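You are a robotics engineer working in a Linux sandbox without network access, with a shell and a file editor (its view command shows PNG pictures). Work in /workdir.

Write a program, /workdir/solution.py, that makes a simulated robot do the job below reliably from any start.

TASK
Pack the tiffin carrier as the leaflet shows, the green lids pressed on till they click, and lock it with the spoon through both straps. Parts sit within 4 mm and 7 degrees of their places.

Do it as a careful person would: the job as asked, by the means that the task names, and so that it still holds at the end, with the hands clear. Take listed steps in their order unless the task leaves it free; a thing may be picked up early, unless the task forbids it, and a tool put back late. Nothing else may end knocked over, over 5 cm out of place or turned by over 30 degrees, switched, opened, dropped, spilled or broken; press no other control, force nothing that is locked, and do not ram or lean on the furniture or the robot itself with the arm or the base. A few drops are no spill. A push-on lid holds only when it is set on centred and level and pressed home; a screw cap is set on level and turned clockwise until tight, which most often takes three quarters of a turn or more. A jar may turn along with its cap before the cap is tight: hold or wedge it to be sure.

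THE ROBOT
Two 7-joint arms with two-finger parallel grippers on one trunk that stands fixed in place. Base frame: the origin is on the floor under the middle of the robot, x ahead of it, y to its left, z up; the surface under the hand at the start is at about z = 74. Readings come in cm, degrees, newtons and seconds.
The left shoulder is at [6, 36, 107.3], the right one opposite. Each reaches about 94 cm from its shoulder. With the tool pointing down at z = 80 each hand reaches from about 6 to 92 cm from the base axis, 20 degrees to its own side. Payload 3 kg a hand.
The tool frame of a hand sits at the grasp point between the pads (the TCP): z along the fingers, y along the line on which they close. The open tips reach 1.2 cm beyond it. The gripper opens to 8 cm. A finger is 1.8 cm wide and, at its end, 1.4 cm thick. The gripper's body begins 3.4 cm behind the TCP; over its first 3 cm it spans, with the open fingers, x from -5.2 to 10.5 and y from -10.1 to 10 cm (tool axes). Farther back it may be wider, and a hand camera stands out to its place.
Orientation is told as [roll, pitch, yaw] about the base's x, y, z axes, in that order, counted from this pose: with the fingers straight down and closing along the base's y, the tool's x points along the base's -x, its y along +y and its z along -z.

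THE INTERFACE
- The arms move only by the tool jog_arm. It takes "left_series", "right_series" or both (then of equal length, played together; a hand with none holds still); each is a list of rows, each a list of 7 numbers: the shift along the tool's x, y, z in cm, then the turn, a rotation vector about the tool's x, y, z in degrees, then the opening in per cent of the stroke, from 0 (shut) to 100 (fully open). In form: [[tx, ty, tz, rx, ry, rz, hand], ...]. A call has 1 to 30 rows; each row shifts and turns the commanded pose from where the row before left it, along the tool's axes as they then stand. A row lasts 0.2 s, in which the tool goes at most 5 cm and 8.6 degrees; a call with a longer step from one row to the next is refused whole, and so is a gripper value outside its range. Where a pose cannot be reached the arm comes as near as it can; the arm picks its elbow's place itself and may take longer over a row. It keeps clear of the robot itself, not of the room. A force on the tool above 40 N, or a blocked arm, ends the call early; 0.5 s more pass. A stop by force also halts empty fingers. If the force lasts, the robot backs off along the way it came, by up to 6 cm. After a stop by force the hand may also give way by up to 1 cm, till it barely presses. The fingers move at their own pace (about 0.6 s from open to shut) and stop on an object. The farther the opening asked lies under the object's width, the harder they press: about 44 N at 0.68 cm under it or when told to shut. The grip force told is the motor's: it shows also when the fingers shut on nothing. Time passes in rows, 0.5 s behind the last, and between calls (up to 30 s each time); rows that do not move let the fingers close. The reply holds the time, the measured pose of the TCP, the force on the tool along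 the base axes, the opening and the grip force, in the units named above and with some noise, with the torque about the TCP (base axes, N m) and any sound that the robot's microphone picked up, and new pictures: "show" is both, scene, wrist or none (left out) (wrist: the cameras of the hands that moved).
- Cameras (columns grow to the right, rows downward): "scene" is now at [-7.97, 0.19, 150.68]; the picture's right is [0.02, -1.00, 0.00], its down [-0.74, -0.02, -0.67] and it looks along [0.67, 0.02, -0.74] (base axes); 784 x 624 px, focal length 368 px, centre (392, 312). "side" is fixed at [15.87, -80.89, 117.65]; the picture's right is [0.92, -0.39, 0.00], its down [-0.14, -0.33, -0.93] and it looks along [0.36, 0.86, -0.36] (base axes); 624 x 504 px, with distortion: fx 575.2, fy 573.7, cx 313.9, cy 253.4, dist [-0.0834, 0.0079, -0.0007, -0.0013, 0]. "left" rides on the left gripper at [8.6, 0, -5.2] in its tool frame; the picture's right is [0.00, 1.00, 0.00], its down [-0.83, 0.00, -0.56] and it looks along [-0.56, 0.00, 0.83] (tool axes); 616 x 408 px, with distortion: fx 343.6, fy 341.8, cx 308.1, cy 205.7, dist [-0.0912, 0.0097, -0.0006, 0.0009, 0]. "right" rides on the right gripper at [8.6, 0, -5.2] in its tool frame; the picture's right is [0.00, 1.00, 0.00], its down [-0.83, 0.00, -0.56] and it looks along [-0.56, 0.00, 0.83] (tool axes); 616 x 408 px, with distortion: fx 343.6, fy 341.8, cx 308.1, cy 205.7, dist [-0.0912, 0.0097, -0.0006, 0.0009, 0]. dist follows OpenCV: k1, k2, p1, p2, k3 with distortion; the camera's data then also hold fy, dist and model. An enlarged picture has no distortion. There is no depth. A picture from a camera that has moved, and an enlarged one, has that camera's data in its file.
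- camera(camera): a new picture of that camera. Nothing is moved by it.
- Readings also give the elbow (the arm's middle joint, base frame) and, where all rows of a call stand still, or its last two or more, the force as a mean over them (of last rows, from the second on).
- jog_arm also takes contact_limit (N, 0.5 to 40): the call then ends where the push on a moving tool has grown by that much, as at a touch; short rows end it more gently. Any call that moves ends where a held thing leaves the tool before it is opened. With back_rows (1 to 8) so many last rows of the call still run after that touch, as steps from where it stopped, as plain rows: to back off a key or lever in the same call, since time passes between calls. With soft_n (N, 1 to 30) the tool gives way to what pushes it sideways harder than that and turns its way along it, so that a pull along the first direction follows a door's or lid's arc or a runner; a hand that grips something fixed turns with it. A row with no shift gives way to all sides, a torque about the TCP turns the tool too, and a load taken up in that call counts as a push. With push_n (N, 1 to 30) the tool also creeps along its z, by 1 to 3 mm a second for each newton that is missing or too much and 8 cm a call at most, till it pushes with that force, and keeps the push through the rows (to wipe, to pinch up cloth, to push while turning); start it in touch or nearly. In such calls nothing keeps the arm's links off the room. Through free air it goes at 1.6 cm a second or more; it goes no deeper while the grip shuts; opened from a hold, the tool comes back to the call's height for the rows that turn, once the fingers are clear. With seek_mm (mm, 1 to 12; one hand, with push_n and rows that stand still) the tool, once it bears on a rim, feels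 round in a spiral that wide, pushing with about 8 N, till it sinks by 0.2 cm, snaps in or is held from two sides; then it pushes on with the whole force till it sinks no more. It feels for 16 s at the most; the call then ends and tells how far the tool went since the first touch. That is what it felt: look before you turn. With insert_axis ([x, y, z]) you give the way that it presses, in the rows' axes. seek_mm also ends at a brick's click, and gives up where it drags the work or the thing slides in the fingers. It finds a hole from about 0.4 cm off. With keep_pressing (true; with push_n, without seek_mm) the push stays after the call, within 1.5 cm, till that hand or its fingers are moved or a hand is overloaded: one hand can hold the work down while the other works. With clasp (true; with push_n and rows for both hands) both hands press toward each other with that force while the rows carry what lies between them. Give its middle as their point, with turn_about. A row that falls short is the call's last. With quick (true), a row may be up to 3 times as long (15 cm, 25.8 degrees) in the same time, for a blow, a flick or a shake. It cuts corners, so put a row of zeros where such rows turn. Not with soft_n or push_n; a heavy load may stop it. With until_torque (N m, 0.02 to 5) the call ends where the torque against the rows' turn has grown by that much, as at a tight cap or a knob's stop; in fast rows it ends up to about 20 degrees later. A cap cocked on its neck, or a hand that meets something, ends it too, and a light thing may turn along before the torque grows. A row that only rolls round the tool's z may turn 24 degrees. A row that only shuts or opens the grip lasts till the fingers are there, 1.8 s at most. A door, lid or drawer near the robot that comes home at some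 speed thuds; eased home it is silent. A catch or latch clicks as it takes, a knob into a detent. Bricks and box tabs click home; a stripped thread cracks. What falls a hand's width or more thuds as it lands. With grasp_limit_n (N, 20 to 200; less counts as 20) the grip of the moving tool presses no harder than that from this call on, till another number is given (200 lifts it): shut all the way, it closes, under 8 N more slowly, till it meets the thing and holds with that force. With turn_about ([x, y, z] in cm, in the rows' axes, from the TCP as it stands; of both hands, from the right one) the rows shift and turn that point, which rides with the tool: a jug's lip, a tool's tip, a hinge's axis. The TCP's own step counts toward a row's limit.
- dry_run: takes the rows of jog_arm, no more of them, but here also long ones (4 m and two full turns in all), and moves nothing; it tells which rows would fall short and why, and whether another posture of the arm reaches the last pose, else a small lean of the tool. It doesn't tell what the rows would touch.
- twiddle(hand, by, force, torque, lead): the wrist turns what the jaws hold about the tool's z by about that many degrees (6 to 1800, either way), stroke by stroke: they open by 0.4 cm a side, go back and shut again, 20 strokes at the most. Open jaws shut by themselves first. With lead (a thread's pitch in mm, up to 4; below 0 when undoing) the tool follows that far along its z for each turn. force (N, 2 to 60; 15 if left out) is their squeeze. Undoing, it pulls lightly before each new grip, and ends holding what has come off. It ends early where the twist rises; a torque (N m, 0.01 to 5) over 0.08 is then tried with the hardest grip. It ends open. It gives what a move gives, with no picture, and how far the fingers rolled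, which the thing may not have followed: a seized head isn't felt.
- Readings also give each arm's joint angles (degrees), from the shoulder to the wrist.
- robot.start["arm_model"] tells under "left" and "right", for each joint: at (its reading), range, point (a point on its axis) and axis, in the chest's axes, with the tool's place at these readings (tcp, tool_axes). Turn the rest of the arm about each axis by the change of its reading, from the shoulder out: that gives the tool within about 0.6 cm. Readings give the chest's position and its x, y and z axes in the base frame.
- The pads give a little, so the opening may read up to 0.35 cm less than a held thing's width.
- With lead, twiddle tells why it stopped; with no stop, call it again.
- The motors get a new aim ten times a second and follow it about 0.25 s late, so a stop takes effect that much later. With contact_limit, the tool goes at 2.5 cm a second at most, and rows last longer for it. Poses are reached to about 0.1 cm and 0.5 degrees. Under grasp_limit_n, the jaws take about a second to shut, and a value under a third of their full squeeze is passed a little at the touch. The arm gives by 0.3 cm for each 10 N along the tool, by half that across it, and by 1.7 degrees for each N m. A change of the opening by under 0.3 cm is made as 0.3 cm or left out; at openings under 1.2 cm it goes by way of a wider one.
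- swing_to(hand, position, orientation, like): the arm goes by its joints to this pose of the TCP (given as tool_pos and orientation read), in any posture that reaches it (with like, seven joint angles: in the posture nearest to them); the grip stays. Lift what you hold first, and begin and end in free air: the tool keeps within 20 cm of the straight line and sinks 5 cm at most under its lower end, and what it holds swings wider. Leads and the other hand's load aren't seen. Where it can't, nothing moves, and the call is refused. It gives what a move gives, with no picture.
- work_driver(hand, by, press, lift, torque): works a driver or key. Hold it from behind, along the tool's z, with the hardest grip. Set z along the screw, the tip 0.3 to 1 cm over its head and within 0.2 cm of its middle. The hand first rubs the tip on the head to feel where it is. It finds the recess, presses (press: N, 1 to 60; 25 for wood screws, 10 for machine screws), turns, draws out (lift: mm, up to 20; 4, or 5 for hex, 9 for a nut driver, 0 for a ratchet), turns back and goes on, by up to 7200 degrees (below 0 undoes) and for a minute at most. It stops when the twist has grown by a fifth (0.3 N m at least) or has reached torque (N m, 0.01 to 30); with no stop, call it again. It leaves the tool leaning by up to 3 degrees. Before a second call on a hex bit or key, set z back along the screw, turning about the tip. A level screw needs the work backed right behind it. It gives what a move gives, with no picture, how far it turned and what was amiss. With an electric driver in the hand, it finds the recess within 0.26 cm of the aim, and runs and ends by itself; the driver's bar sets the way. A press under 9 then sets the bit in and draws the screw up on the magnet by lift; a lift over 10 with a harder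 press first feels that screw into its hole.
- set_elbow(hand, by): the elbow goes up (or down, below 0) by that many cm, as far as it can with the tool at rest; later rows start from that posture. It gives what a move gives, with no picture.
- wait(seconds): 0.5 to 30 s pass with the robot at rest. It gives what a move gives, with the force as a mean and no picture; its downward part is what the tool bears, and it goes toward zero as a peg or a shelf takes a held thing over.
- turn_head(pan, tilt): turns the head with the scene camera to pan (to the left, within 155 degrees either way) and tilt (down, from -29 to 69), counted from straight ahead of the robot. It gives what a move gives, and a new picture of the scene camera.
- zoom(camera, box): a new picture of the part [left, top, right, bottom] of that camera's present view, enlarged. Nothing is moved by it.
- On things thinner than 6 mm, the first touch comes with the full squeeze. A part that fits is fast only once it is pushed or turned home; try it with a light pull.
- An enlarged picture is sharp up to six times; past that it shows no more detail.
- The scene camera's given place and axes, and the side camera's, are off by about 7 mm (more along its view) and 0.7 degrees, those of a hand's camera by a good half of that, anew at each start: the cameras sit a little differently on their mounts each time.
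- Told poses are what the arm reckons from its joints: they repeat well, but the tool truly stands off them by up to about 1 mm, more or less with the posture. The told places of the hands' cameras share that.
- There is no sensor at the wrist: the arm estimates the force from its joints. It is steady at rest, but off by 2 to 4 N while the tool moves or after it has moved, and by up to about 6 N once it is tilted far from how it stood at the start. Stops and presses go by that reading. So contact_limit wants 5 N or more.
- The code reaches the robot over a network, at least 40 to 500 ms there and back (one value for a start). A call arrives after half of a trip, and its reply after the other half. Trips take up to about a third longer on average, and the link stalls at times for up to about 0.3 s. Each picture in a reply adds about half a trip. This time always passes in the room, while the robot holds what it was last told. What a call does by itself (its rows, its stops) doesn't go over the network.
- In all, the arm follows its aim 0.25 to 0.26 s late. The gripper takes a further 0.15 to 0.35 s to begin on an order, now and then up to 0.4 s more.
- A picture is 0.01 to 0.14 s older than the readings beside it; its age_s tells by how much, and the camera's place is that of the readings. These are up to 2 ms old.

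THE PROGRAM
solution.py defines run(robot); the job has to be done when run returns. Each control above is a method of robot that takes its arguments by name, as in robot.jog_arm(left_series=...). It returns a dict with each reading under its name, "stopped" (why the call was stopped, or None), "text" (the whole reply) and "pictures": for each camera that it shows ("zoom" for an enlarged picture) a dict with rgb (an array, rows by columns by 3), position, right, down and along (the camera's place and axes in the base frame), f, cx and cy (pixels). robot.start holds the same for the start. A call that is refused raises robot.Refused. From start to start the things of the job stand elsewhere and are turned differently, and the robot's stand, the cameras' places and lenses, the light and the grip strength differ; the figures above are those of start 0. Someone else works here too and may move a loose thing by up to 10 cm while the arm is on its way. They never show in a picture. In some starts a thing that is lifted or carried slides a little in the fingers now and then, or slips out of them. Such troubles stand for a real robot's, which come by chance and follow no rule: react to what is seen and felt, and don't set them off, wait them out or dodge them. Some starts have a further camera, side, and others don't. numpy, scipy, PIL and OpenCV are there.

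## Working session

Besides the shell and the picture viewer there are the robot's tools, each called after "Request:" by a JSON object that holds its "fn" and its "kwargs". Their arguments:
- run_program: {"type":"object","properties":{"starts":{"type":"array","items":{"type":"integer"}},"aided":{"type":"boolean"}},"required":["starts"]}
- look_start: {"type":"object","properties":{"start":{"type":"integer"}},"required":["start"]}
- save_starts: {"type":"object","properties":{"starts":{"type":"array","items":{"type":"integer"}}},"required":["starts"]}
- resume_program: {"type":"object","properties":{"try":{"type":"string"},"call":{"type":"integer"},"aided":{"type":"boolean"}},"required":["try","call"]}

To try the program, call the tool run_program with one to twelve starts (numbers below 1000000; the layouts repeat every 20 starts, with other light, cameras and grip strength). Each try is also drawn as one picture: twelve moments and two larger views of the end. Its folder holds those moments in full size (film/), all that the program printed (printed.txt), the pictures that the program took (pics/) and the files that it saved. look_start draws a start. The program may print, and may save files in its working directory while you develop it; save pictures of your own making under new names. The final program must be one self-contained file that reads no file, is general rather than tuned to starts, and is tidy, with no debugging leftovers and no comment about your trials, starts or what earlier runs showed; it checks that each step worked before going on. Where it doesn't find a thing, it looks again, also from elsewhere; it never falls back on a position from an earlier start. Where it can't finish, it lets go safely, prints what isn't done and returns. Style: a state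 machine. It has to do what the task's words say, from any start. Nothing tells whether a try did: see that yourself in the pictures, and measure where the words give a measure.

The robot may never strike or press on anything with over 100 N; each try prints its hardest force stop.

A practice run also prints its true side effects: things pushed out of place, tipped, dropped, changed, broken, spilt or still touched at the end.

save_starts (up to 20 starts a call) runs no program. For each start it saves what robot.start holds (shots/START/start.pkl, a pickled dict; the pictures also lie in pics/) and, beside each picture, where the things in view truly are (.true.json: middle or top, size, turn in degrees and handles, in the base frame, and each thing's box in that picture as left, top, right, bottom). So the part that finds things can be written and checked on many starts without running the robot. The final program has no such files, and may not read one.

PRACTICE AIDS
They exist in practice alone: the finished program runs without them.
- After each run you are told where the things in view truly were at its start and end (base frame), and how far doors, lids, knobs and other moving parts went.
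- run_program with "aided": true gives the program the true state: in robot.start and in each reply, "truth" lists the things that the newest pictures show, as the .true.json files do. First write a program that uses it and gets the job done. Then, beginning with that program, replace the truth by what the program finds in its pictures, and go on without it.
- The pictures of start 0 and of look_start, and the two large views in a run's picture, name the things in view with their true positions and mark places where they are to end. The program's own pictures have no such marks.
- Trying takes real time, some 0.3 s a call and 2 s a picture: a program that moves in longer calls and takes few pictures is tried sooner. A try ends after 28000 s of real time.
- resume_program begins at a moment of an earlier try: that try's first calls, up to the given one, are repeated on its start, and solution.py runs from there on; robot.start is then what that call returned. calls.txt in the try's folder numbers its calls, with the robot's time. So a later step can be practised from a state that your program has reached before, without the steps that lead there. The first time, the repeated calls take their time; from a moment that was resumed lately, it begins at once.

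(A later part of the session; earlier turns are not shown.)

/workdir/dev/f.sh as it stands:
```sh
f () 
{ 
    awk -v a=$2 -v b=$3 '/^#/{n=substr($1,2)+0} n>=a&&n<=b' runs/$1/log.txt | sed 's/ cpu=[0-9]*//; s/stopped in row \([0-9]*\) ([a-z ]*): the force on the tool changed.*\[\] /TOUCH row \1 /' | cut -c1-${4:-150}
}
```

```bash
cd /workdir && source dev/f.sh; grep -E "SLIDE|REFUSED|travel miss" runs/023_*/log.txt | cut -c1-170; echo; f 023_start10 385 480
```

```text
runs/023_start10/log.txt:     #464 SLIDE idli carry [7.2,7.6,15.9,0.0,-2.0] w 4.41 z 103
runs/023_start10/log.txt:     #465 SLIDE idli carry [-7.4,-13.8,-2.5,0.0,-42.0] w 4.41 z 103
runs/023_start10/log.txt:     #467 SLIDE idli set_aside [7.5,13.9,2.6,0.0,42.1] w 4.41 z 103
runs/023_start10/log.txt:     #468 SLIDE idli set_aside [-7.8,-7.7,-14.1,0.0,2.0] w 4.41 z 82
runs/023_start10/log.txt:     #469 SLIDE idli set_aside [1.4,-0.0,-4.7,0.0,0.0] w 4.41 z 77
runs/023_start10/log.txt:     #470 SLIDE idli set_aside [0.2,0.1,-0.9,0.0,-1.0] w 4.38 z 76
runs/023_start10/log.txt:     #502 SLIDE idli lower [0.3,0.0,-0.5,-1.0,0.4] w 4.34 z 88
runs/023_start10/log.txt:     #503 SLIDE idli lower [-0.4,-0.0,1.4,0.0,-44.3] w 4.2 z 87
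runs/023_start10/log.txt:     #526 SLIDE idli carry [-2.6,-0.4,7.6,0.0,0.3] w 4.23 z 103
runs/023_start10/log.txt:     #527 SLIDE idli carry [3.6,-6.3,1.0,0.0,15.2] w 4.23 z 103
runs/023_start10/log.txt:     #529 SLIDE idli set_aside [7.4,14.2,2.3,0.0,43.0] w 4.23 z 103
runs/023_start10/log.txt:     #530 SLIDE idli set_aside [6.0,0.6,-18.3,-12.0,-46.6] w 4.23 z 82
runs/023_start10/log.txt:     #531 SLIDE idli set_aside [1.6,-0.2,-4.5,0.0,0.4] w 4.23 z 77
runs/023_start10/log.txt:     #532 SLIDE idli set_aside [0.3,0.0,-1.0,0.0,0.0] w 4.23 z 76
runs/023_start10/log.txt:     #613 SLIDE idli carry [-0.1,-0.0,-0.0,-6.0,1.1] w 4.34 z 103
runs/023_start10/log.txt:     #627 SLIDE idli lower [0.2,-0.1,-0.3,-5.0,-1.1] w 4.34 z 88
runs/023_start10/log.txt:     #628 SLIDE idli lower [-0.3,0.1,1.2,-1.0,-29.0] w 4.34 z 87
runs/023_start10/log.txt:     #662 SLIDE idli lower [0.1,0.0,-0.2,0.0,-0.9] w 4.34 z 88
runs/023_start10/log.txt:     #663 SLIDE idli lower [-0.2,-0.0,1.1,0.0,-29.2] w 4.34 z 87
runs/023_start10/log.txt:     #697 SLIDE idli lower [-0.1,-0.1,1.0,0.0,-30.3] w 4.34 z 87
runs/023_start10/log.txt:     #734 SLIDE idli lower [-0.2,-0.0,0.9,0.0,-30.4] w 4.34 z 87
runs/023_start10/log.txt:     #761 SLIDE idli align [-0.1,-0.0,-0.0,3.0,-0.1] w 4.34 z 95
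runs/023_start10/log.txt:     #768 SLIDE idli lower [0.1,0.0,-0.2,-3.0,-0.6] w 4.34 z 88
runs/023_start10/log.txt:     #769 SLIDE idli lower [-0.3,0.0,1.1,0.0,-31.0] w 4.34 z 87
runs/023_start10/log.txt:     #807 SLIDE idli lower [0.1,-0.0,-0.3,0.0,0.5] w 4.3 z 88
runs/023_start10/log.txt:     #808 SLIDE idli lower [-0.3,0.1,1.1,0.0,-30.9] w 4.3 z 87
runs/023_start11/log.txt:     #502 SLIDE idli lower [-0.3,0.1,0.9,0.0,-63.9] w 4.33 z 87
runs/023_start11/log.txt:     #539 SLIDE idli lower [0.0,0.0,-0.3,-7.0,0.8] w 4.33 z 88
runs/023_start11/log.txt:     #540 SLIDE idli lower [-0.5,-0.0,1.0,-4.0,-64.5] w 4.29 z 87
runs/023_start12/log.txt:     #244 SLIDE green lid align [-0.1,-0.1,0.0,1.0,5.1] w 4.54 z 95
runs/023_start12/log.txt:     #547 SLIDE spoon carry [5.9,0.1,15.7,7.0,-2.3] w 0.0 z 94
runs/023_start12/log.txt:     #611 SLIDE spoon carry [0.1,-0.0,0.4,3.0,0.0] w 2.86 z 103
runs/023_start12/log.txt:     #622 SLIDE spoon aim_spoon [-0.0,-0.0,0.0,-3.0,0.0] w 2.86 z 92
runs/023_start4/log.txt:     #135 SLIDE empty tin align [0.1,0.2,0.0,0.0,0.2] w 0.36 z 98
runs/023_start4/log.txt:     #255 SLIDE green lid lower [-0.2,-0.1,0.0,0.0,-0.4] w 4.56 z 84
runs/023_start4/log.txt:     #388 SLIDE idli align [-0.2,-0.0,0.1,1.0,-0.2] w 4.32 z 103
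runs/023_start4/log.txt:     #466 SLIDE idli lower [-0.5,0.0,0.9,0.0,-36.1] w 4.32 z 87
runs/023_start4/log.txt:     #513 SLIDE idli lower [0.1,0.1,-0.2,-1.0,-0.2] w 4.4 z 88
runs/023_start4/log.txt:     #514 SLIDE idli lower [-0.3,0.0,0.9,0.0,-35.0] w 4.36 z 86
runs/023_start4/log.txt:     #536 SLIDE idli carry [0.0,-0.0,-0.0,3.0,0.4] w 4.36 z 103
runs/023_start4/log.txt:     #548 SLIDE idli lower [0.0,0.0,-0.3,-3.0,-0.5] w 4.36 z 88
runs/023_start4/log.txt:     #549 SLIDE idli lower [0.1,-0.1,-0.3,0.0,-1.4] w 4.36 z 87
runs/023_start4/log.txt:     #550 SLIDE idli lower [-0.4,-0.1,1.5,2.0,-31.0] w 4.36 z 87
runs/023_start4/log.txt:     #570 SLIDE idli carry [-0.1,-0.0,-0.0,3.0,0.0] w 4.24 z 103
runs/023_start4/log.txt:     #580 SLIDE idli lower [-0.2,-0.1,1.1,-3.0,-27.5] w 4.24 z 87
runs/023_start4/log.txt:     #600 SLIDE idli carry [-0.0,-0.0,-0.0,3.0,0.4] w 4.36 z 103
runs/023_start4/log.txt:     #614 SLIDE idli lower [0.1,-0.0,-0.1,-3.0,-0.6] w 4.36 z 88
runs/023_start4/log.txt:     #615 SLIDE idli lower [-0.3,0.0,1.0,0.0,-27.6] w 4.32 z 87
runs/023_start4/log.txt:     #647 SLIDE idli lower [0.0,0.0,-0.1,3.0,0.2] w 4.32 z 89
runs/023_start4/log.txt:     #649 SLIDE idli lower [0.1,-0.0,-0.2,-3.0,0.0] w 4.36 z 88
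runs/023_start4/log.txt:     #650 SLIDE idli lower [-0.3,0.1,1.2,0.0,-28.0] w 4.32 z 87
runs/023_start4/log.txt:     #687 SLIDE idli lower [-0.2,0.1,0.9,0.0,-28.0] w 4.32 z 87
runs/023_start4/log.txt:     #722 SLIDE idli lower [-0.1,0.0,1.0,1.0,-28.0] w 4.36 z 87
runs/023_start4/log.txt:     #757 SLIDE idli lower [0.0,0.1,-0.3,0.0,-0.1] w 4.36 z 88
runs/023_start4/log.txt:     #758 SLIDE idli lower [-0.2,0.0,1.3,0.0,-26.4] w 4.32 z 87
runs/023_start7/log.txt:     #67 SLIDE rice tin align [0.0,0.0,0.1,3.0,0.2] w 0.35 z 98
runs/023_start7/log.txt:     #85 SLIDE rice tin lower [-0.1,0.0,-0.0,-3.0,0.3] w 0.35 z 79
runs/023_start7/log.txt:   travel miss 0.08 [72.0,-17.0,103.0] [-37.0,38.0,63.0,98.0,-28.0,54.0,-209.0]
runs/023_start7/log.txt:     #635 SLIDE spoon carry [0.0,0.2,0.0,0.0,0.2] w 2.85 z 103
runs/023_start8/log.txt:     #59 SLIDE rice tin carry [-0.0,-0.0,0.2,1.0,-3.6] w 0.32 z 103
runs/023_start8/log.txt:     #108 SLIDE inner plate lower [-0.1,0.0,0.2,0.0,-4.2] w 1.66 z 79
runs/023_start8/log.txt:     REFUSED swing_to it found no way there; nothing moved
runs/023_start8/log.txt:     #178 SLIDE chutney pot lower [-0.0,-0.1,0.4,5.0,1.4] w 3.89 z 86
runs/023_start8/log.txt:     #204 SLIDE chutney pot carry [0.0,0.1,0.1,4.0,5.5] w 3.92 z 103
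runs/023_start8/log.txt:     #213 SLIDE chutney pot lower [-0.1,-0.0,0.1,1.0,6.0] w 3.89 z 85
runs/023_start8/log.txt:     #508 SLIDE idli lower [0.0,-0.0,-0.3,0.0,0.4] w 4.36 z 88
runs/023_start8/log.txt:     #509 SLIDE idli lower [-0.3,-0.1,1.1,0.0,27.0] w 4.32 z 87
runs/023_start8/log.txt:     #531 SLIDE idli carry [-0.1,-0.0,-0.0,3.0,-0.0] w 4.32 z 103
runs/023_start8/log.txt:     #542 SLIDE idli lower [0.1,0.1,-0.2,-3.0,0.1] w 4.32 z 88
runs/023_start8/log.txt:     #543 SLIDE idli lower [-0.4,-0.0,1.1,0.0,27.1] w 4.32 z 87
runs/023_start8/log.txt:     #576 SLIDE idli lower [0.2,0.0,-0.2,0.0,-0.1] w 4.36 z 88
runs/023_start8/log.txt:     #577 SLIDE idli lower [-0.4,0.1,1.1,0.0,27.0] w 4.32 z 87
runs/023_start8/log.txt:     #614 SLIDE idli lower [-0.2,-0.0,0.9,0.0,27.1] w 4.32 z 87
runs/023_start8/log.txt:     #638 SLIDE idli carry [-0.0,-0.0,-0.0,3.0,0.1] w 4.28 z 103
runs/023_start8/log.txt:     #649 SLIDE idli lower [0.1,0.0,-0.1,-3.0,-0.3] w 4.28 z 88
runs/023_start8/log.txt:     #650 SLIDE idli lower [-0.3,-0.0,1.0,0.0,25.5] w 4.25 z 87
runs/023_start8/log.txt:     #685 SLIDE idli lower [-0.4,0.1,1.1,0.0,26.0] w 4.36 z 87
runs/023_start8/log.txt:     #709 SLIDE idli carry [0.1,0.0,0.0,4.0,-0.3] w 4.28 z 103
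runs/023_start8/log.txt:     #720 SLIDE idli lower [0.1,-0.0,-0.3,-4.0,0.4] w 4.28 z 88
runs/023_start8/log.txt:     #721 SLIDE idli lower [-0.2,0.1,1.3,0.0,25.0] w 4.28 z 87
runs/023_start8/log.txt:     #753 SLIDE idli lower [-0.2,0.1,0.9,-1.0,25.2] w 4.28 z 87
runs/023_start8/log.txt:     #775 SLIDE idli carry [-0.0,-0.0,-0.1,4.0,-0.4] w 4.36 z 103
runs/023_start8/log.txt:     #789 SLIDE idli lower [-0.0,0.1,-0.0,-4.0,1.2] w 4.36 z 88
runs/023_start8/log.txt:     #790 SLIDE idli lower [-0.1,0.1,1.2,0.0,24.0] w 4.32 z 87
runs/023_start8/log.txt:     #812 SLIDE idli carry [-0.0,-0.0,0.1,6.0,0.1] w 4.32 z 103
runs/023_start8/log.txt:     #826 SLIDE idli lower [0.1,-0.0,-0.4,-6.0,-0.4] w 4.32 z 88
runs/023_start8/log.txt:     #827 SLIDE idli lower [-0.0,-0.0,1.2,0.0,24.5] w 4.32 z 87
runs/023_start8/log.txt:     #861 SLIDE idli lower [0.0,0.1,-0.3,0.0,-0.6] w 4.32 z 88
runs/023_start8/log.txt:     #862 SLIDE idli lower [-0.1,0.0,1.2,0.0,25.5] w 4.32 z 87
runs/023_start8/log.txt:     #884 SLIDE idli carry [-0.0,0.1,0.0,3.0,0.1] w 4.32 z 103
runs/023_start8/log.txt:     #895 SLIDE idli lower [0.0,-0.0,-0.2,-3.0,0.7] w 4.32 z 88
runs/023_start8/log.txt:     #896 SLIDE idli lower [-0.0,0.0,1.1,0.0,25.4] w 4.32 z 87
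runs/023_start9/log.txt:     #136 SLIDE empty tin align [0.1,0.0,0.2,0.0,4.5] w 0.29 z 99
runs/023_start9/log.txt:     #145 SLIDE empty tin lower [-0.1,-0.0,0.4,1.0,1.0] w 0.26 z 85
runs/023_start9/log.txt:     #308 SLIDE green lid carry [-0.0,0.1,-0.0,3.0,-4.1] w 4.52 z 103
runs/023_start9/log.txt:     #486 SLIDE idli lower [0.1,0.0,-0.4,0.0,-0.6] w 4.38 z 88
runs/023_start9/log.txt:     #487 SLIDE idli lower [-0.5,0.0,1.2,0.0,96.0] w 4.32 z 87
runs/023_start9/log.txt:     #520 SLIDE idli lower [0.1,-0.1,-0.2,0.0,1.0] w 4.32 z 88
runs/023_start9/log.txt:     #521 SLIDE idli lower [-0.6,0.0,1.1,0.0,94.4] w 4.35 z 87
runs/023_start9/log.txt:     #543 SLIDE idli carry [-0.1,0.0,-0.0,3.0,1.2] w 4.32 z 103
runs/023_start9/log.txt:     #557 SLIDE idli lower [0.2,-0.0,-0.3,-3.0,-0.5] w 4.32 z 88
runs/023_start9/log.txt:     #558 SLIDE idli lower [-0.4,-0.1,1.1,0.0,95.5] w 4.35 z 87
runs/023_start9/log.txt:     #594 SLIDE idli lower [0.0,-0.0,-0.2,0.0,0.6] w 4.35 z 88
runs/023_start9/log.txt:     #595 SLIDE idli lower [-0.4,-0.0,1.1,0.0,95.0] w 4.35 z 87
runs/023_start9/log.txt:     #618 SLIDE idli align [-0.0,0.0,-0.0,3.0,0.6] w 4.32 z 103
runs/023_start9/log.txt:     #630 SLIDE idli lower [0.1,-0.0,-0.2,-3.0,0.6] w 4.32 z 88
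runs/023_start9/log.txt:     #631 SLIDE idli lower [-0.5,0.2,1.2,0.0,94.0] w 4.35 z 87
runs/023_start9/log.txt:     #651 SLIDE idli carry [0.0,-0.0,-0.1,3.0,-0.3] w 4.32 z 103
runs/023_start9/log.txt:     #665 SLIDE idli lower [0.1,-0.0,-0.2,-3.0,-0.2] w 4.35 z 88
runs/023_start9/log.txt:     #666 SLIDE idli lower [-0.5,0.1,1.1,0.0,94.9] w 4.35 z 87
runs/023_start9/log.txt:     #700 SLIDE idli lower [-0.3,0.1,0.9,0.0,95.1] w 4.32 z 87
runs/023_start9/log.txt:     #724 SLIDE idli align [-0.0,-0.1,-0.0,3.0,0.3] w 4.32 z 103
runs/023_start9/log.txt:     #735 SLIDE idli lower [0.1,0.1,-0.2,-3.0,0.1] w 4.35 z 88
runs/023_start9/log.txt:     #736 SLIDE idli lower [-0.4,0.0,1.2,0.0,94.9] w 4.35 z 87
runs/023_start9/log.txt:     #758 SLIDE idli carry [0.1,-0.1,-0.1,3.0,0.3] w 4.35 z 103
runs/023_start9/log.txt:     #772 SLIDE idli lower [0.1,0.1,-0.3,-3.0,0.4] w 4.35 z 88
runs/023_start9/log.txt:     #773 SLIDE idli lower [-0.5,-0.0,1.1,0.0,94.6] w 4.35 z 87
runs/023_start9/log.txt:     #794 SLIDE idli carry [-0.0,0.0,-0.1,3.0,0.3] w 4.32 z 103
runs/023_start9/log.txt:     #806 SLIDE idli lower [0.1,-0.1,-0.2,-3.0,0.9] w 4.35 z 88
runs/023_start9/log.txt:     #807 SLIDE idli lower [-0.5,0.2,1.1,0.0,94.0] w 4.35 z 87
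runs/023_start9/log.txt:     #840 SLIDE idli lower [0.0,0.0,-0.2,0.0,0.1] w 4.35 z 88
runs/023_start9/log.txt:     #841 SLIDE idli lower [-0.4,0.1,1.0,0.0,95.0] w 4.32 z 87
runs/023_start9/log.txt:     #875 SLIDE idli lower [0.1,-0.0,-0.3,0.0,0.2] w 4.35 z 88
runs/023_start9/log.txt:     #876 SLIDE idli lower [-0.4,0.1,1.0,0.0,94.3] w 4.35 z 87

#390 t=847 GRASP idli
   feel 0.01 miss 0.04 F [0.4, -1.1, -0.4]
   grip 4.7 4.69 0.1 F [0.0, -1.9, -1.1]
   grip 4.38 4.3 4.5 F [0.1, -1.9, -1.2]
#397 t=862 LIFT idli
#398 t=864 CARRY idli
   free ['p79l'] idli L0.53 d [-0.0,0.05,-0.16] [-0.0,-0.5,0.0] err[-0.01,-0.11,-0.11]
   loc p79l carrier L0.59 q0.59 n1071 d [0.08,-0.0,-0.0] -0.0 err[0.12,-0.13,-0.03] yaw-0.4 
#401 t=872 ALIGN idli
   free ['p80l'] idli L0.51 d [-0.0,0.0,0.04] [0.0,-0.3,-0.0] err[0.02,-0.07,-0.12]
   loc p80l carrier L0.50 q0.50 n835 d [0.02,0.03,0.01] 0.0 err[0.1,-0.1,-0.02] yaw-0.4 
#408 t=885 LOWER idli
   feel -0.09 miss 0.10 F [-0.1, -1.0, -1.2]
   loc p81l carrier L0.48 q0.48 n1017 d [-0.02,0.03,-0.03] 0.3 err[0.06,-0.1,-0.05] yaw-0.1 
   feel 0.02 miss 0.06 F [1.1, -0.9, -0.1]
#413 t=897 RELEASE idli
   grip 4.85 4.87 0.1 F [0.8, -1.3, 0.3]
#416 t=904 INSPECT idli
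   loc p82l carrier L0.53 q0.53 n923 d [0.03,-0.03,0.01] -0.1 err[0.14,-0.08,-0.01] yaw-0.4 
   loc p83l carrier L0.54 q0.54 n1036 d [0.01,-0.04,-0.02] 0.1 err[0.17,-0.08,-0.03] yaw-0.3 
   free ['p82l', 'p83l'] idli L0.63 d [-5.04,0.15,-0.28] [5.3,2.5,-0.2] err[-1.58,-4.94,-0.33]
#421 t=912 CHOOSE idli
   plan right take 0.2 put inf [41.8,-42.2,74.4] yaw -90 place [2.59,0.08,10.2] 0
#422 t=918 APPROACH idli
   loc p84r idli L0.78 q0.78 n45 d [-0.11,0.01,0.0] 0.0 err[-0.11,-0.03,0.0] 
   loc p84r spoon L0.85 q0.85 n151 d [0.01,0.14,-0.0] 0.2 err[-0.1,-0.09,0.0] yaw-0.0 
   loc p85r idli L0.77 q0.77 n94 d [0.03,0.05,0.02] 0.0 err[-0.08,0.02,0.02] 
#428 t=928 GRASP idli
   feel 0.01 miss 0.05 F [-0.4, -1.3, 3.0]
   grip 4.7 4.69 0.1 F [-0.1, -1.1, 1.7]
   grip 4.38 4.41 0.1 F [-0.2, -1.3, 1.7]
   grip 4.65 4.69 0.1 F [0.0, -1.1, 1.6]
   grip 4.33 4.34 0.9 F [-0.2, -1.2, 1.7]
   grip 4.6000000000000005 4.65 0.0 F [-0.1, -1.1, 1.8]
   grip 4.28 4.3 1.5 F [-0.1, -0.9, 1.8]
#439 t=948 LIFT idli
#440 t=951 SET_ASIDE idli
   feel 0.00 miss 0.05 F [0.4, -1.8, 1.4]
   grip 6.0 6.02 0.1 F [0.3, -1.8, 1.0]
#448 t=979 CHOOSE idli
   plan left take 0.1 put 7.5 [37.5,-1.0,74.0] yaw -150 place [2.59,0.08,10.2] 180
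#449 t=984 APPROACH idli
   loc p86l idli L0.65 q0.65 n42 d [0.04,0.11,-0.0] 0.0 err[0.01,-0.13,-0.0] 
   loc p86l carrier L0.57 q0.57 n1049 d [-0.06,0.04,0.05] -0.1 err[0.11,-0.13,-0.01] yaw-0.5 
   loc p87l idli L0.77 q0.77 n90 d [0.0,-0.02,0.01] 0.0 err[-0.01,-0.11,0.01] 
#455 t=996 GRASP idli
   feel -0.01 miss 0.07 F [0.8, -2.0, 0.2]
   grip 4.7 4.69 0.0 F [0.8, -2.3, 0.4]
   grip 4.38 4.09 19.6 F [0.7, -2.3, 0.4]
#462 t=1009 LIFT idli
#463 t=1012 CARRY idli
     #464 SLIDE idli carry [7.2,7.6,15.9,0.0,-2.0] w 4.41 z 103
     #465 SLIDE idli carry [-7.4,-13.8,-2.5,0.0,-42.0] w 4.41 z 103
   free ['p88l'] idli L0.06 d [-0.0,0.0,-0.78] [-0.0,-0.0,-0.0] err[4.97,-5.28,16.11]
#466 t=1018 SET_ASIDE idli
     #467 SLIDE idli set_aside [7.5,13.9,2.6,0.0,42.1] w 4.41 z 103
     #468 SLIDE idli set_aside [-7.8,-7.7,-14.1,0.0,2.0] w 4.41 z 82
     #469 SLIDE idli set_aside [1.4,-0.0,-4.7,0.0,0.0] w 4.41 z 77
     #470 SLIDE idli set_aside [0.2,0.1,-0.9,0.0,-1.0] w 4.38 z 76
   feel 0.12 miss 0.15 F [2.6, -2.1, 3.2]
   grip 6.0 5.98 0.1 F [2.0, -2.3, -0.1]
#472 t=1036 CHOOSE idli
   plan left take 0.0 put 7.5 [37.5,-1.1,74.0] yaw -150 place [2.59,0.08,10.2] 180
#472 t=1036 APPROACH idli
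   loc p89l idli L0.63 q0.63 n42 d [-0.02,0.03,-0.01] 0.0 err[0.02,-0.03,-0.0] 
   loc p89l carrier L0.58 q0.58 n1049 d [0.04,0.03,-0.0] -0.0 err[0.09,-0.09,-0.01] yaw-0.5 
   loc p90l idli L0.76 q0.76 n90 d [-0.01,0.01,0.01] 0.0 err[0.04,-0.03,0.01] 
#477 t=1044 GRASP idli
   feel 0.06 miss 0.07 F [0.0, -2.9, 0.9]
   grip 4.7 4.69 0.1 F [0.4, -2.6, 0.0]
   grip 4.38 4.3 4.3 F [0.5, -2.5, -0.2]
```

```bash
cd /workdir && source dev/f.sh; f 023_start12 515 620
```

```text
#523 t=1091 LOWER handle
   feel 0.02 miss 0.05 F [-0.3, -1.2, 1.6]
   feel 0.19 miss 0.20 F [-1.8, 0.2, 6.6]
#525 t=1096 RELEASE handle
   grip 3.0 2.98 0.1 F [-2.3, 1.4, 2.8]
#528 t=1103 INSPECT handle
   loc p103r carrier L0.55 q0.55 n461 d [-0.01,-0.01,0.02] -0.1 err[-0.03,-0.02,0.0] yaw0.4 
   loc p104r carrier L0.56 q0.56 n529 d [0.05,0.03,0.0] 0.4 err[0.01,-0.06,0.0] yaw0.8 
   free ['p103r', 'p104r'] handle L0.61 d [-0.12,0.01,-0.02] [0.0,0.6,0.1] err[0.06,-0.01,-0.03] yaw-0.4
#533 t=1111 CHOOSE spoon
   plan right take 1.8 put 0.1 [43.3,-43.4,75.3] yaw 90 place [9.7,-0.0,16.78] 180
#533 t=1111 APPROACH spoon
   loc p105r spoon L0.90 q0.90 n225 d [-0.02,0.04,0.0] 0.1 err[0.01,-0.08,0.0] yaw-0.1 
   loc p106r spoon L0.91 q0.91 n399 d [0.04,-0.0,-0.01] 0.0 err[0.01,-0.04,-0.01] yaw-0.1 
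#539 t=1123 GRASP spoon
   feel -0.04 miss 0.04 F [0.4, 1.3, 2.0]
   grip 0.0 2.86 30.1 F [0.3, 1.3, 1.9]
#545 t=1136 LIFT spoon
#546 t=1138 CARRY spoon
     #547 jog_arm stopped in row 5 (right hand): the held thing left the tool; the commanded pose is now the [] F [-4.1, 1.2, 2.6] [43.29, -43.45, 93.
     #547 SLIDE spoon carry [5.9,0.1,15.7,7.0,-2.3] w 0.0 z 94
#547 t=1140 RECOVER spoon
   grip 4.2 4.21 0.1 F [-2.8, 1.1, 2.4]
#549 t=1145 INSPECT spoon
   loc p107r carrier L0.60 q0.60 n691 d [0.06,-0.05,0.02] -0.0 err[-0.05,-0.09,0.01] yaw0.5 
   loc p108r carrier L0.58 q0.58 n770 d [-0.09,0.05,-0.0] 0.1 err[-0.02,0.01,0.01] yaw0.7 
   free ['p107r', 'p108r'] spoon L0.30 d [0.41,1.22,-0.41] [1.5,-0.2,-0.2] err[10.76,24.49,15.05] yaw11.5
#554 t=1154 CHOOSE spoon
#554 t=1154 SEARCH spoon
   find p109r spoon [42.9,-44.2] err[0.02,-0.09,-0.0] yaw-0.5 [0.88,0.66,0.59,0.31]
#557 t=1160 CHOOSE spoon
   plan right take 5.6 put 0.1 [42.9,-44.2,75.3] yaw 87 place [9.7,-0.0,16.78] 180
#557 t=1160 APPROACH spoon
   loc p110r spoon L0.90 q0.90 n225 d [0.07,0.03,0.0] 0.1 err[-0.02,-0.02,0.0] yaw-0.4 
   loc p111r spoon L0.92 q0.92 n400 d [0.01,-0.03,-0.0] 0.0 err[0.01,-0.01,-0.0] yaw-0.4 
#563 t=1172 GRASP spoon
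   feel -0.01 miss 0.08 F [-2.0, 0.4, 1.9]
   grip 0.0 2.86 29.7 F [-2.1, 0.4, 2.0]
#568 t=1183 LIFT spoon
#569 t=1186 CARRY spoon
   loc p112r carrier L0.61 q0.61 n528 d [0.26,-0.01,0.03] -0.3 err[-0.01,-0.26,0.01] yaw0.4 
#572 t=1191 ALIGN spoon
#574 t=1196 AIM_SPOON spoon
   free ['p113L', 'p114r'] spoon L0.76 d [0.22,-0.04,-0.08] [-0.6,0.0,-0.2] err[0.06,0.2,0.02] yaw-0.5
   free ['p115L', 'p116r'] spoon L0.75 d [-0.03,0.03,-0.0] [0.4,0.0,0.0] err[0.05,0.14,0.01] yaw-0.5 TILT1
#585 t=1212 THREAD spoon
   feel 0.04 miss 0.07 F [-4.3, 0.3, 0.4]
   feel 0.01 miss 0.04 F [-2.2, 0.7, 3.0]
   feel 0.02 miss 0.05 F [-3.1, 0.7, 3.0]
#592 t=1229 RELEASE spoon
   grip 4.2 4.15 0.1 F [-1.9, 1.2, 2.7]
#596 t=1240 INSPECT spoon
   loc p119r carrier L0.58 q0.58 n686 d [-0.15,-0.06,0.0] 0.0 err[-0.09,-0.12,0.01] yaw0.5 
   loc p120r carrier L0.55 q0.55 n772 d [-0.07,0.11,-0.0] 0.3 err[0.0,-0.03,0.01] yaw0.7 
   free ['p119r', 'p120r'] spoon L0.73 d [-0.44,0.07,-0.09] [-0.1,0.1,-0.4] err[-0.05,-0.05,-0.06] yaw0.3
#601 t=1248 CHOOSE spoon
   plan right take 0.0 put 0.1 [56.5,-20.2,90.6] yaw 99 place [9.7,-0.0,16.78] 180
#603 t=1254 GRASP spoon
   feel 0.01 miss 0.06 F [-1.6, 1.9, 3.7]
   grip 0.0 2.86 30.0 F [-1.4, 2.0, 3.7]
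#609 t=1268 LIFT spoon
#610 t=1274 CARRY spoon
     #611 SLIDE spoon carry [0.1,-0.0,0.4,3.0,0.0] w 2.86 z 103
   loc p121r carrier L0.61 q0.61 n523 d [0.27,-0.03,0.06] -0.3 err[-0.04,-0.27,0.0] yaw0.4 
#613 t=1278 ALIGN spoon
#615 t=1284 AIM_SPOON spoon
   free ['p122L', 'p123r'] spoon L0.67 d [-0.0,-0.04,-0.09] [0.3,2.8,-0.1] err[0.04,-0.01,0.85] yaw-0.3 TILT3
     #622 SLIDE spoon aim_spoon [-0.0,-0.0,0.0,-3.0,0.0] w 2.86 z 92
   free ['p124L', 'p125r'] spoon L0.68 d [-0.14,-0.02,0.01] [-0.9,0.0,-0.0] err[0.09,-0.08,0.03] yaw0.2
   free ['p126L', 'p127r'] spoon L0.67 d [-0.02,-0.03,0.01] [-0.5,-0.0,-0.0] err[0.1,-0.09,0.0] yaw-0.4 TILT1
```

```bash
cd /workdir && source dev/f.sh; grep -E "above 40|force on the tool (is|was) " runs/023_*/log.txt | cut -c1-200 | head; grep -hE "grip 4.38" runs/023_*/log.txt | awk '{print $3,$4}' | sort | uniq -c | sort -k3 -n | tr '\n' ';'; echo; for r in runs/0{19,2}*; do grep -A4 "INSPECT spoon" $r/log.txt | grep "free" | sed "s|^|$r|" | cut -c1-150; done; python3 dev/t8.py 023_start4 023_start5 023_start7 023_start8 023_start9 023_start10 023_start11 023_start12 2>&1 | tail -20
```

```text
      4 4.39 0.0;      5 4.4 0.0;     10 4.41 0.0;      1 4.43 0.1;      2 4.4 0.1;      5 4.39 0.1;      9 4.41 0.1;      1 4.43 0.2;      2 4.4 0.2;      1 4.41 0.3;      1 4.41 0.4;      2 4.4 0.4;      1 4.4 0.7;      1 4.36 0.8;      1 4.39 0.8;      1 4.4 0.8;      1 4.39 1.0;      1 4.4 1.2;      1 4.4 1.3;      1 4.32 1.5;      1 4.32 3.7;      1 4.3 4.3;      1 4.3 4.5;      1 4.28 4.6;      1 4.29 5.1;      1 4.29 5.9;      1 4.09 19.6;
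runs/019_start0   free ['p110r'] spoon L0.63 d [0.14,-0.05,-0.06] [2.5,1.3,-0.8] err[0.06,-0.09,0.0] yaw-1.1
runs/019_start2   free ['p105r'] spoon L0.65 d [0.05,-0.02,-0.17] [0.9,-0.4,0.7] err[0.0,0.32,-0.11] yaw0.5
runs/020_start3   free ['p100r'] spoon L0.72 d [0.13,-0.13,-0.13] [1.8,0.4,0.4] err[-0.15,0.07,-0.03] yaw0.1
runs/023_start12   free ['p107r', 'p108r'] spoon L0.30 d [0.41,1.22,-0.41] [1.5,-0.2,-0.2] err[10.76,24.49,15.05] yaw11.5
runs/023_start12   free ['p119r', 'p120r'] spoon L0.73 d [-0.44,0.07,-0.09] [-0.1,0.1,-0.4] err[-0.05,-0.05,-0.06] yaw0.3
runs/023_start12   free ['p130r', 'p131r'] spoon L0.73 d [-0.11,0.11,-0.1] [0.3,0.0,-0.4] err[-0.06,0.04,-0.04] yaw0.1
runs/023_start5   free ['p115r', 'p116r'] spoon L0.71 d [0.17,0.03,-0.1] [0.2,0.1,0.1] err[0.1,-0.01,-0.11] yaw0.0
runs/023_start7   free ['p135r', 'p136r'] spoon L0.60 d [0.09,-0.17,-0.09] [-1.3,-0.3,0.7] err[0.13,-0.17,-0.08] yaw-0.1
023_start4 | ring rg -0.020 bg 0.027 g 0.94 | IDLI rg 0.019 bg -0.085 g 0.59
023_start4 | ring rg -0.012 bg 0.001 g 0.97 | IDLI rg 0.041 bg -0.107 g 0.61
023_start5 | ring rg 0.012 bg 0.003 g 1.16 | IDLI rg 0.027 bg -0.069 g 0.82
023_start5 | ring rg 0.005 bg 0.007 g 0.98 | IDLI rg 0.026 bg -0.068 g 0.80
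023_start7 | ring rg 0.015 bg -0.071 g 0.49 | IDLI rg 0.029 bg -0.111 g 0.73
023_start7 | ring rg 0.000 bg -0.016 g 0.85 | IDLI rg 0.033 bg -0.104 g 0.74
023_start8 | ring rg -0.030 bg 0.017 g 0.73 | IDLI rg 0.015 bg -0.058 g 0.75
023_start8 | ring rg -0.013 bg 0.011 g 0.95 | IDLI rg 0.033 bg -0.068 g 0.72
023_start9 | ring rg -0.019 bg 0.009 g 0.75 | IDLI rg 0.022 bg -0.091 g 0.48
023_start9 | ring rg -0.001 bg -0.004 g 0.97 | IDLI rg 0.027 bg -0.095 g 0.72
23_start10 | ring rg -0.009 bg 0.010 g 1.03 | IDLI rg 0.036 bg -0.103 g 0.62
23_start10 | ring rg -0.011 bg 0.004 g 0.93 | IDLI rg 0.049 bg -0.125 g 0.56
23_start11 | ring rg 0.003 bg -0.013 g 0.63 | IDLI rg 0.040 bg -0.098 g 0.63
23_start11 | ring rg -0.003 bg 0.003 g 0.97 | IDLI rg 0.029 bg -0.080 g 0.81
23_start12 | ring rg -0.004 bg 0.003 g 1.02 | IDLI rg 0.046 bg -0.099 g 0.70
23_start12 | ring rg -0.005 bg 0.011 g 0.99 | IDLI rg 0.030 bg -0.071 g 0.79grep: runs/021_start0/log.txt: No such file or directory
grep: runs/021_start2/log.txt: No such file or directory
grep: runs/021_start7/log.txt: No such file or directory
grep: runs/021_start8/log.txt: No such file or directory
grep: runs/021_start9/log.txt: No such file or directory
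grep: runs/022_start0/log.txt: No such file or directory
grep: runs/022_start7/log.txt: No such file or directory
grep: runs/022_start9/log.txt: No such file or directory
```

View /tmp/show.png

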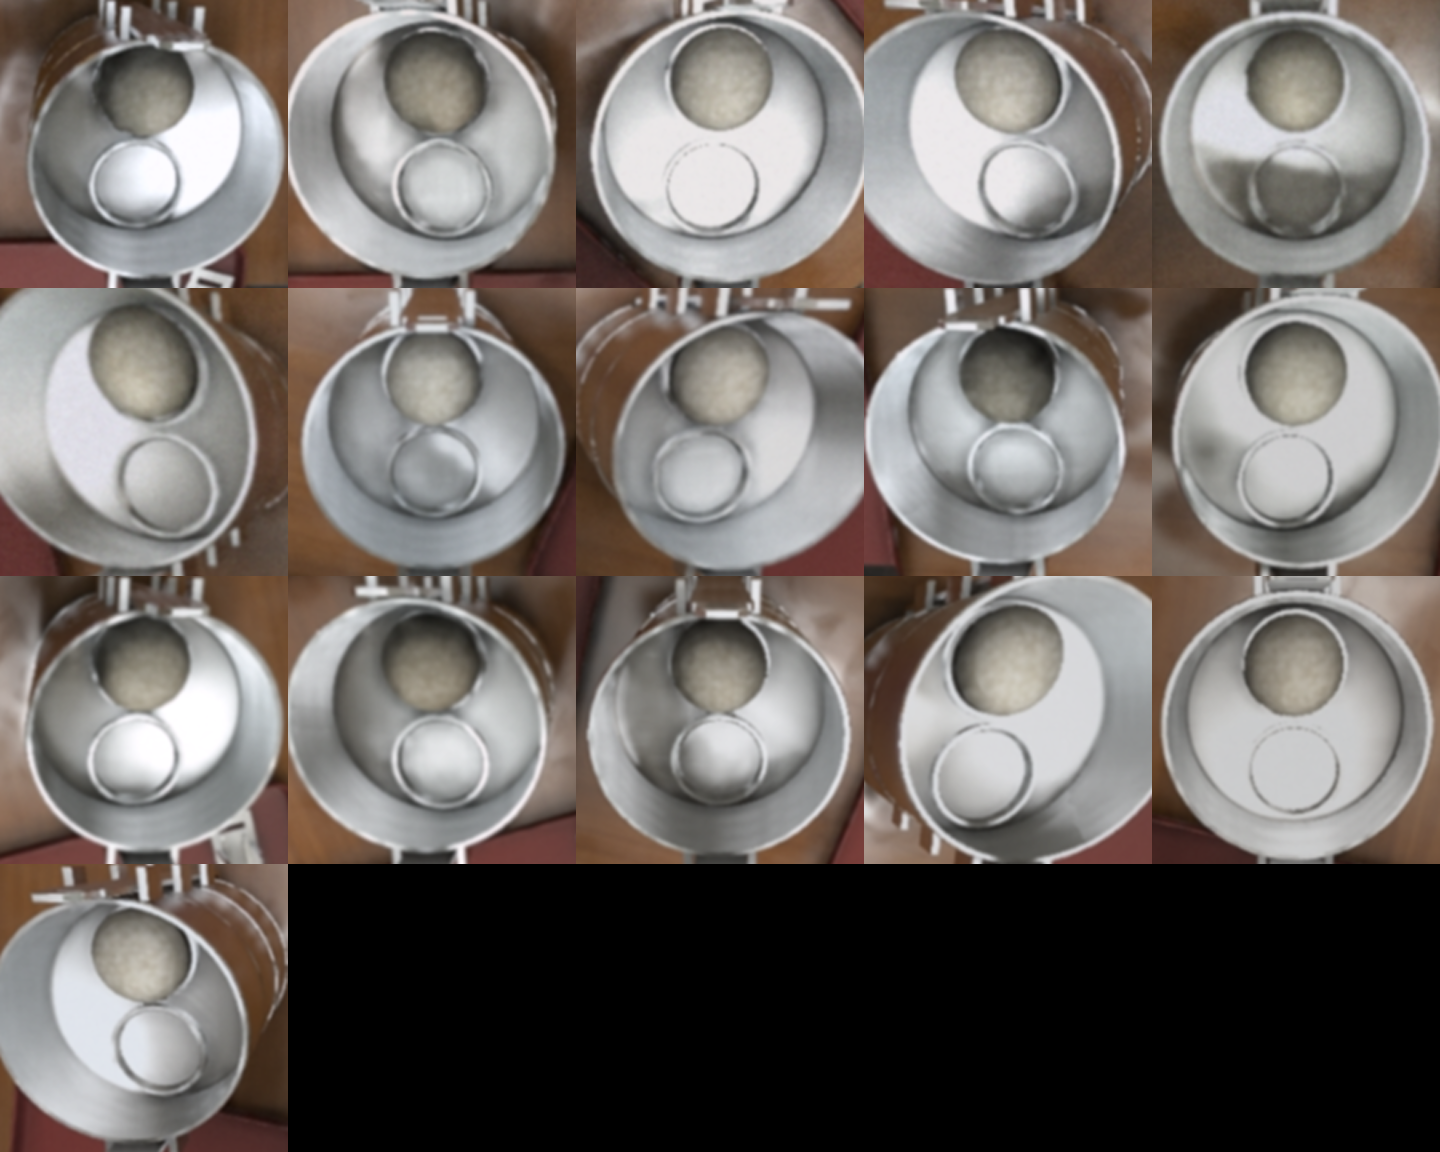

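```bash
cd /workdir && grep -E "^ +#[0-9]+ (jog|swing)" runs/023_start10/log.txt | grep -v "force on the tool changed" | cut -c1-220 | head; ls runs/023_start10 | head -20; grep -n -i "force" runs/023_start10/calls.txt | grep -v "changed" | head -5 | cut -c1-300
```

```text
     #340 jog_arm stopped in row 10 (right hand): the force on the tool passed its limit at 43 N (the readin ['heard: snap'] F [-1.1, 0.0, 6.8] [49.52, -7.01, 84.14]
calls.txt
film
film.png
fits.pkl
log.txt
pics
printed.txt
solution.py
```

```bash
cd /workdir && source dev/f.sh; f 023_start10 325 345 190; grep -B9 -A3 "SEARCH idli" runs/023_start7/log.txt | cut -c1-150 | head -40; grep -h "heard" runs/023_*/log.txt | sed 's/stopped in row \([0-9]*\) ([a-z ]*): //' | cut -c1-150 | head -40
```

```text
#329 t=717 PRESS green lid
   feel -0.01 miss 0.06 F [-1.4, -0.7, 1.7]
     #338 jog_arm TOUCH row 11 F [-1.1, -1.1, 1.3] [49.46, -7.15, 84.25]
     #340 jog_arm stopped in row 10 (right hand): the force on the tool passed its limit at 43 N (the readin ['heard: snap'] F [-1.1, 0.0, 6.8] [49.52, -7.01, 84.14]
#342 t=752 INSPECT green lid
   loc p69r carrier L0.69 q0.69 n943 d [0.03,-0.04,0.04] 0.2 err[-0.05,-0.03,-0.04] yaw-0.2 
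   loc p70r carrier L0.66 q0.66 n969 d [-0.03,0.06,0.01] -0.2 err[-0.11,-0.05,-0.02] yaw-0.5 
   free ['p69r', 'p70r'] green lid L0.61 d [-0.0,-0.04,-0.21] [1.6,2.0,-0.0] err[-0.04,-0.02,-0.08]
   find p83s leaflet [91.3,-1.4]  [0.55,0.55,0.54,0.27]
   find p83s lunch tray [58.6,-29.3]  [0.77,0.77,0.62,0.61]
   find p83s tin tray [59.7,24.8]  [0.78,0.78,0.78,0.28]
   find p84S tiffin lid [68.1,32.5] err[-0.01,-0.13,-0.0] [0.89,0.88,0.11,0.1]
   find p84S carrier [64.1,-4.2] err[-0.01,0.01,-0.12] yaw-0.0 [0.58,0.58,0.58,0.58]
   find p84S handle [70.3,-23.6] err[-0.16,-0.09,0.0] yaw-0.5 [0.73,0.73,0.69,0.69]
   find p84S spoon [46.9,-36.3] err[-0.01,0.06,0.0] yaw-0.6 [0.8,0.78,0.55,0.54]
   find p84S idli [55.0,-40.8] err[-0.1,-0.05,0.0] [0.73,0.25,0.2,0.13]
#433 t=858 cpu=93 CHOOSE idli
#433 t=858 cpu=93 SEARCH idli
   find p87r idli [0.34,0.24,0.13,0.09]
   find p88r idli [0.21,0.15,0.13,0.11]
   find p90S idli [0.25,0.2,0.09,0.09]
     #287 jog_arm the force on the tool changed by as much as was asked; the  ['heard: snap'] F [0.7, -0.2, 2.4] [51.71, -1.77, 84.32]
     #340 jog_arm the force on the tool passed its limit at 43 N (the readin ['heard: snap'] F [-1.1, 0.0, 6.8] [49.52, -7.01, 84.14]
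     #269 jog_arm  ['heard: snap'] F [-2.4, -0.9, 19.6] [65.5, -2.12, 84.14]
     #323 jog_arm the force on the tool changed by as much as was asked; the ['heard: snap'] F [2.1, 1.0, 1.7] [59.82, -3.97, 84.28]
     #274 jog_arm the force on the tool changed by as much as was asked; the  ['heard: snap'] F [-2.7, 1.8, 3.9] [54.19, -7.02, 84.26]
     #343 jog_arm the force on the tool changed by as much as was asked; the ['heard: snap'] F [-1.2, -0.4, 3.4] [55.33, -13.13, 84.27]
     #272 jog_arm  ['heard: snap'] F [-3.3, -4.2, 34.4] [67.75, 3.69, 84.21]
     #324 jog_arm the force on the tool changed by as much as was asked; the ['heard: snap'] F [2.5, 1.7, 1.4] [67.23, -2.27, 84.39]
     #286 jog_arm the force on the tool changed by as much as was asked; the  ['heard: snap'] F [2.4, 0.3, 2.2] [45.07, -12.95, 84.25]
     #339 jog_arm the force on the tool changed by as much as was asked; the  ['heard: snap'] F [2.8, 1.1, 0.2] [49.14, -17.13, 84.16]
     #290 jog_arm  ['heard: snap'] F [-5.0, -0.3, 35.7] [66.93, -4.44, 84.1]
     #341 jog_arm the force on the tool changed by as much as was asked; the ['heard: snap'] F [-1.2, -1.0, 2.0] [61.21, -4.15, 84.3]
     #269 jog_arm  ['heard: snap'] F [-0.8, 1.3, 10.0] [65.45, -5.08, 84.32]
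     #321 jog_arm the force on the tool changed by as much as was asked; the ['heard: snap'] F [0.1, 1.1, 2.8] [59.58, -6.52, 84.28]
     #287 jog_arm the force on the tool changed by as much as was asked; the ['heard: snap'] F [0.5, 0.2, 3.7] [59.91, -1.6, 84.25]
     #345 jog_arm the force on the tool changed by as much as was asked; the ['heard: snap'] F [-0.8, 0.5, 4.3] [65.82, -1.97, 84.26]
```

```bash
cd /workdir && source dev/f.sh; f 023_start7 356 470 170 | grep -v "^   grip\|feel"; grep -A12 "SEARCH idli" runs/023_start8/log.txt runs/023_start11/log.txt | cut -c1-170 | sed 's/runs.023_//; s/.log.txt//'
```

```text
#361 t=731 LIFT empty tin
#362 t=734 CARRY empty tin
   free ['p72l'] empty tin L0.54 d [0.29,0.03,0.01] [-0.2,-0.2,-1.6] err[0.31,0.01,-0.09] yaw0.1
   loc p72l carrier L0.51 q0.51 n917 d [0.12,-0.16,-0.0] 0.3 err[0.07,0.01,-0.01] yaw-0.9 
#365 t=739 ALIGN empty tin
   free ['p73l'] empty tin L0.57 d [-0.02,0.02,-0.06] [0.1,0.1,-0.0] err[0.24,0.09,-0.01] yaw-0.0
   loc p73l carrier L0.51 q0.51 n645 d [0.08,-0.06,-0.01] 0.3 err[0.14,-0.06,-0.02] yaw-0.6 
#374 t=753 LOWER empty tin
#377 t=762 RELEASE empty tin
#380 t=769 INSPECT empty tin
   loc p74l carrier L0.46 q0.46 n558 d [-0.09,0.07,0.02] -0.4 err[0.06,0.02,-0.0] yaw-0.9 
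   loc p75l carrier L0.43 q0.43 n514 d [-0.09,-0.09,-0.01] 0.2 err[-0.04,-0.06,-0.01] yaw-0.8 
   free ['p74l', 'p75l'] empty tin L0.52 d [0.1,-0.02,-0.05] [0.2,-0.4,0.1] err[0.16,0.08,-0.07] yaw-0.5
#385 t=776 CHOOSE idli
   plan right take 0.0 put 7.9 [81.1,-38.2,74.0] yaw -180 place [2.61,-0.02,10.2] 180
#386 t=781 APPROACH idli
   loc p76r idli L0.75 q0.75 n44 d [0.12,-0.05,-0.0] 0.0 err[-0.24,-0.02,0.0] 
   loc p77r idli L0.79 q0.79 n91 d [0.08,0.02,0.01] 0.0 err[-0.15,0.0,0.01] 
#392 t=791 GRASP idli
#403 t=809 LIFT idli
#404 t=811 CARRY idli
   free ['p78r'] idli L0.41 d [0.0,-0.05,-0.27] [-0.0,-0.1,0.0] err[-0.11,-0.01,-0.25]
   loc p78r carrier L0.51 q0.51 n1019 d [-0.27,-0.16,-0.03] -0.9 err[-0.35,-0.14,-0.05] yaw-1.5 
#407 t=817 ALIGN idli
   free ['p79r'] idli L0.40 d [0.0,0.01,0.0] [0.1,-0.0,-0.0] err[-0.09,0.03,-0.19]
   loc p79r carrier L0.41 q0.41 n801 d [0.27,0.06,0.06] 0.6 err[-0.07,-0.12,0.0] yaw-0.9 
#415 t=830 LOWER idli
   loc p80r carrier L0.33 q0.33 n997 d [0.0,0.02,0.01] 0.2 err[-0.07,-0.1,0.01] yaw-0.8 NOT FOUND
#420 t=841 RELEASE idli
#423 t=848 INSPECT idli
   loc p81r carrier L0.49 q0.49 n806 d [-0.27,-0.11,-0.06] -0.1 err[-0.35,-0.19,-0.05] yaw0.0 
   loc p82r carrier L0.47 q0.47 n893 d [0.06,-0.09,-0.01] -0.1 err[-0.3,-0.29,-0.06] yaw-0.1 
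   free ['p81r', 'p82r'] idli L0.64 d [0.11,0.17,-0.2] [7.2,-1.5,0.1] err[-0.18,-0.0,-0.33]
#428 t=854 CHOOSE idli
#428 t=854 SURVEY idli
   find p83s leaflet [91.3,-1.4]  [0.55,0.55,0.54,0.27]
   find p83s lunch tray [58.6,-29.3]  [0.77,0.77,0.62,0.61]
   find p83s tin tray [59.7,24.8]  [0.78,0.78,0.78,0.28]
   find p84S tiffin lid [68.1,32.5] err[-0.01,-0.13,-0.0] [0.89,0.88,0.11,0.1]
   find p84S carrier [64.1,-4.2] err[-0.01,0.01,-0.12] yaw-0.0 [0.58,0.58,0.58,0.58]
   find p84S handle [70.3,-23.6] err[-0.16,-0.09,0.0] yaw-0.5 [0.73,0.73,0.69,0.69]
   find p84S spoon [46.9,-36.3] err[-0.01,0.06,0.0] yaw-0.6 [0.8,0.78,0.55,0.54]
   find p84S idli [55.0,-40.8] err[-0.1,-0.05,0.0] [0.73,0.25,0.2,0.13]
#433 t=858 CHOOSE idli
#433 t=858 SEARCH idli
   find p87r idli [0.34,0.24,0.13,0.09]
   find p88r idli [0.21,0.15,0.13,0.11]
   find p90S idli [0.25,0.2,0.09,0.09]
   find p93r idli [0.21,0.2,0.16,0.08]
   find p94r idli [0.24,0.22,0.2,0.14]
   find p95r idli [0.23,0.19,0.15,0.1]
   find p96r idli [0.31,0.17,0.11,0.09]
   find p97l idli [0.16,0.13,0.11,0.02]
   find p98l idli [0.14,0.12,0.11,0.08]
   find p99l idli [0.23,0.22,0.2,0.1]
   find p100l idli [0.18,0.17,0.17]
   find p101l idli [0.22,0.17,0.12,0.1]
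   find p102l idli [0.14,0.14,0.13,0.09]
start8:#417 t=870 cpu=89 SEARCH idli
start8-   find p85r idli [0.24,0.15,0.13,0.0]
start8-   find p86r idli [0.35,0.24,0.17,0.11]
start8-   find p88S idli [0.17,0.16,0.16,0.15]
start8-   find p91r idli [0.26,0.19,0.13,0.12]
start8-   find p92r idli [0.21,0.13,0.09,0.0]
start8-   find p93r idli [0.21,0.2,0.08]
start8-   find p94r idli [0.34,0.21,0.07,0.05]
start8-   find p95l idli [0.24,0.16,0.15,0.11]
start8-   find p96l idli [0.36,0.35,0.21,0.13]
start8-   find p97l idli [0.25,0.17,0.17,0.13]
start8-   find p98l idli [0.27,0.2,0.02]
start8-   find p99l idli [0.22,0.18,0.12,0.11]
--
start11:#410 t=779 cpu=87 SEARCH idli
start11-   find p85r idli [0.25,0.25,0.16]
start11-   find p86r idli [0.15,0.14,0.12,0.12]
start11-   find p88S idli [0.28,0.27,0.21,0.2]
start11-   find p91r idli [0.17,0.16,0.14]
start11-   find p92r idli [0.23,0.22,0.21,0.13]
start11-   find p93r idli [0.21,0.18,0.09]
start11-   find p94r idli [0.35,0.33,0.0,0.0]
start11-   find p95l idli [0.14,0.14,0.11,0.11]
start11-   find p96l idli [0.39,0.29,0.27,0.15]
start11-   find p97l idli [0.21,0.19,0.11,0.1]
start11-   find p98l idli [0.28,0.28,0.19,0.05]
start11-   find p99l idli [0.13,0.11,0.1,0.09]
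```

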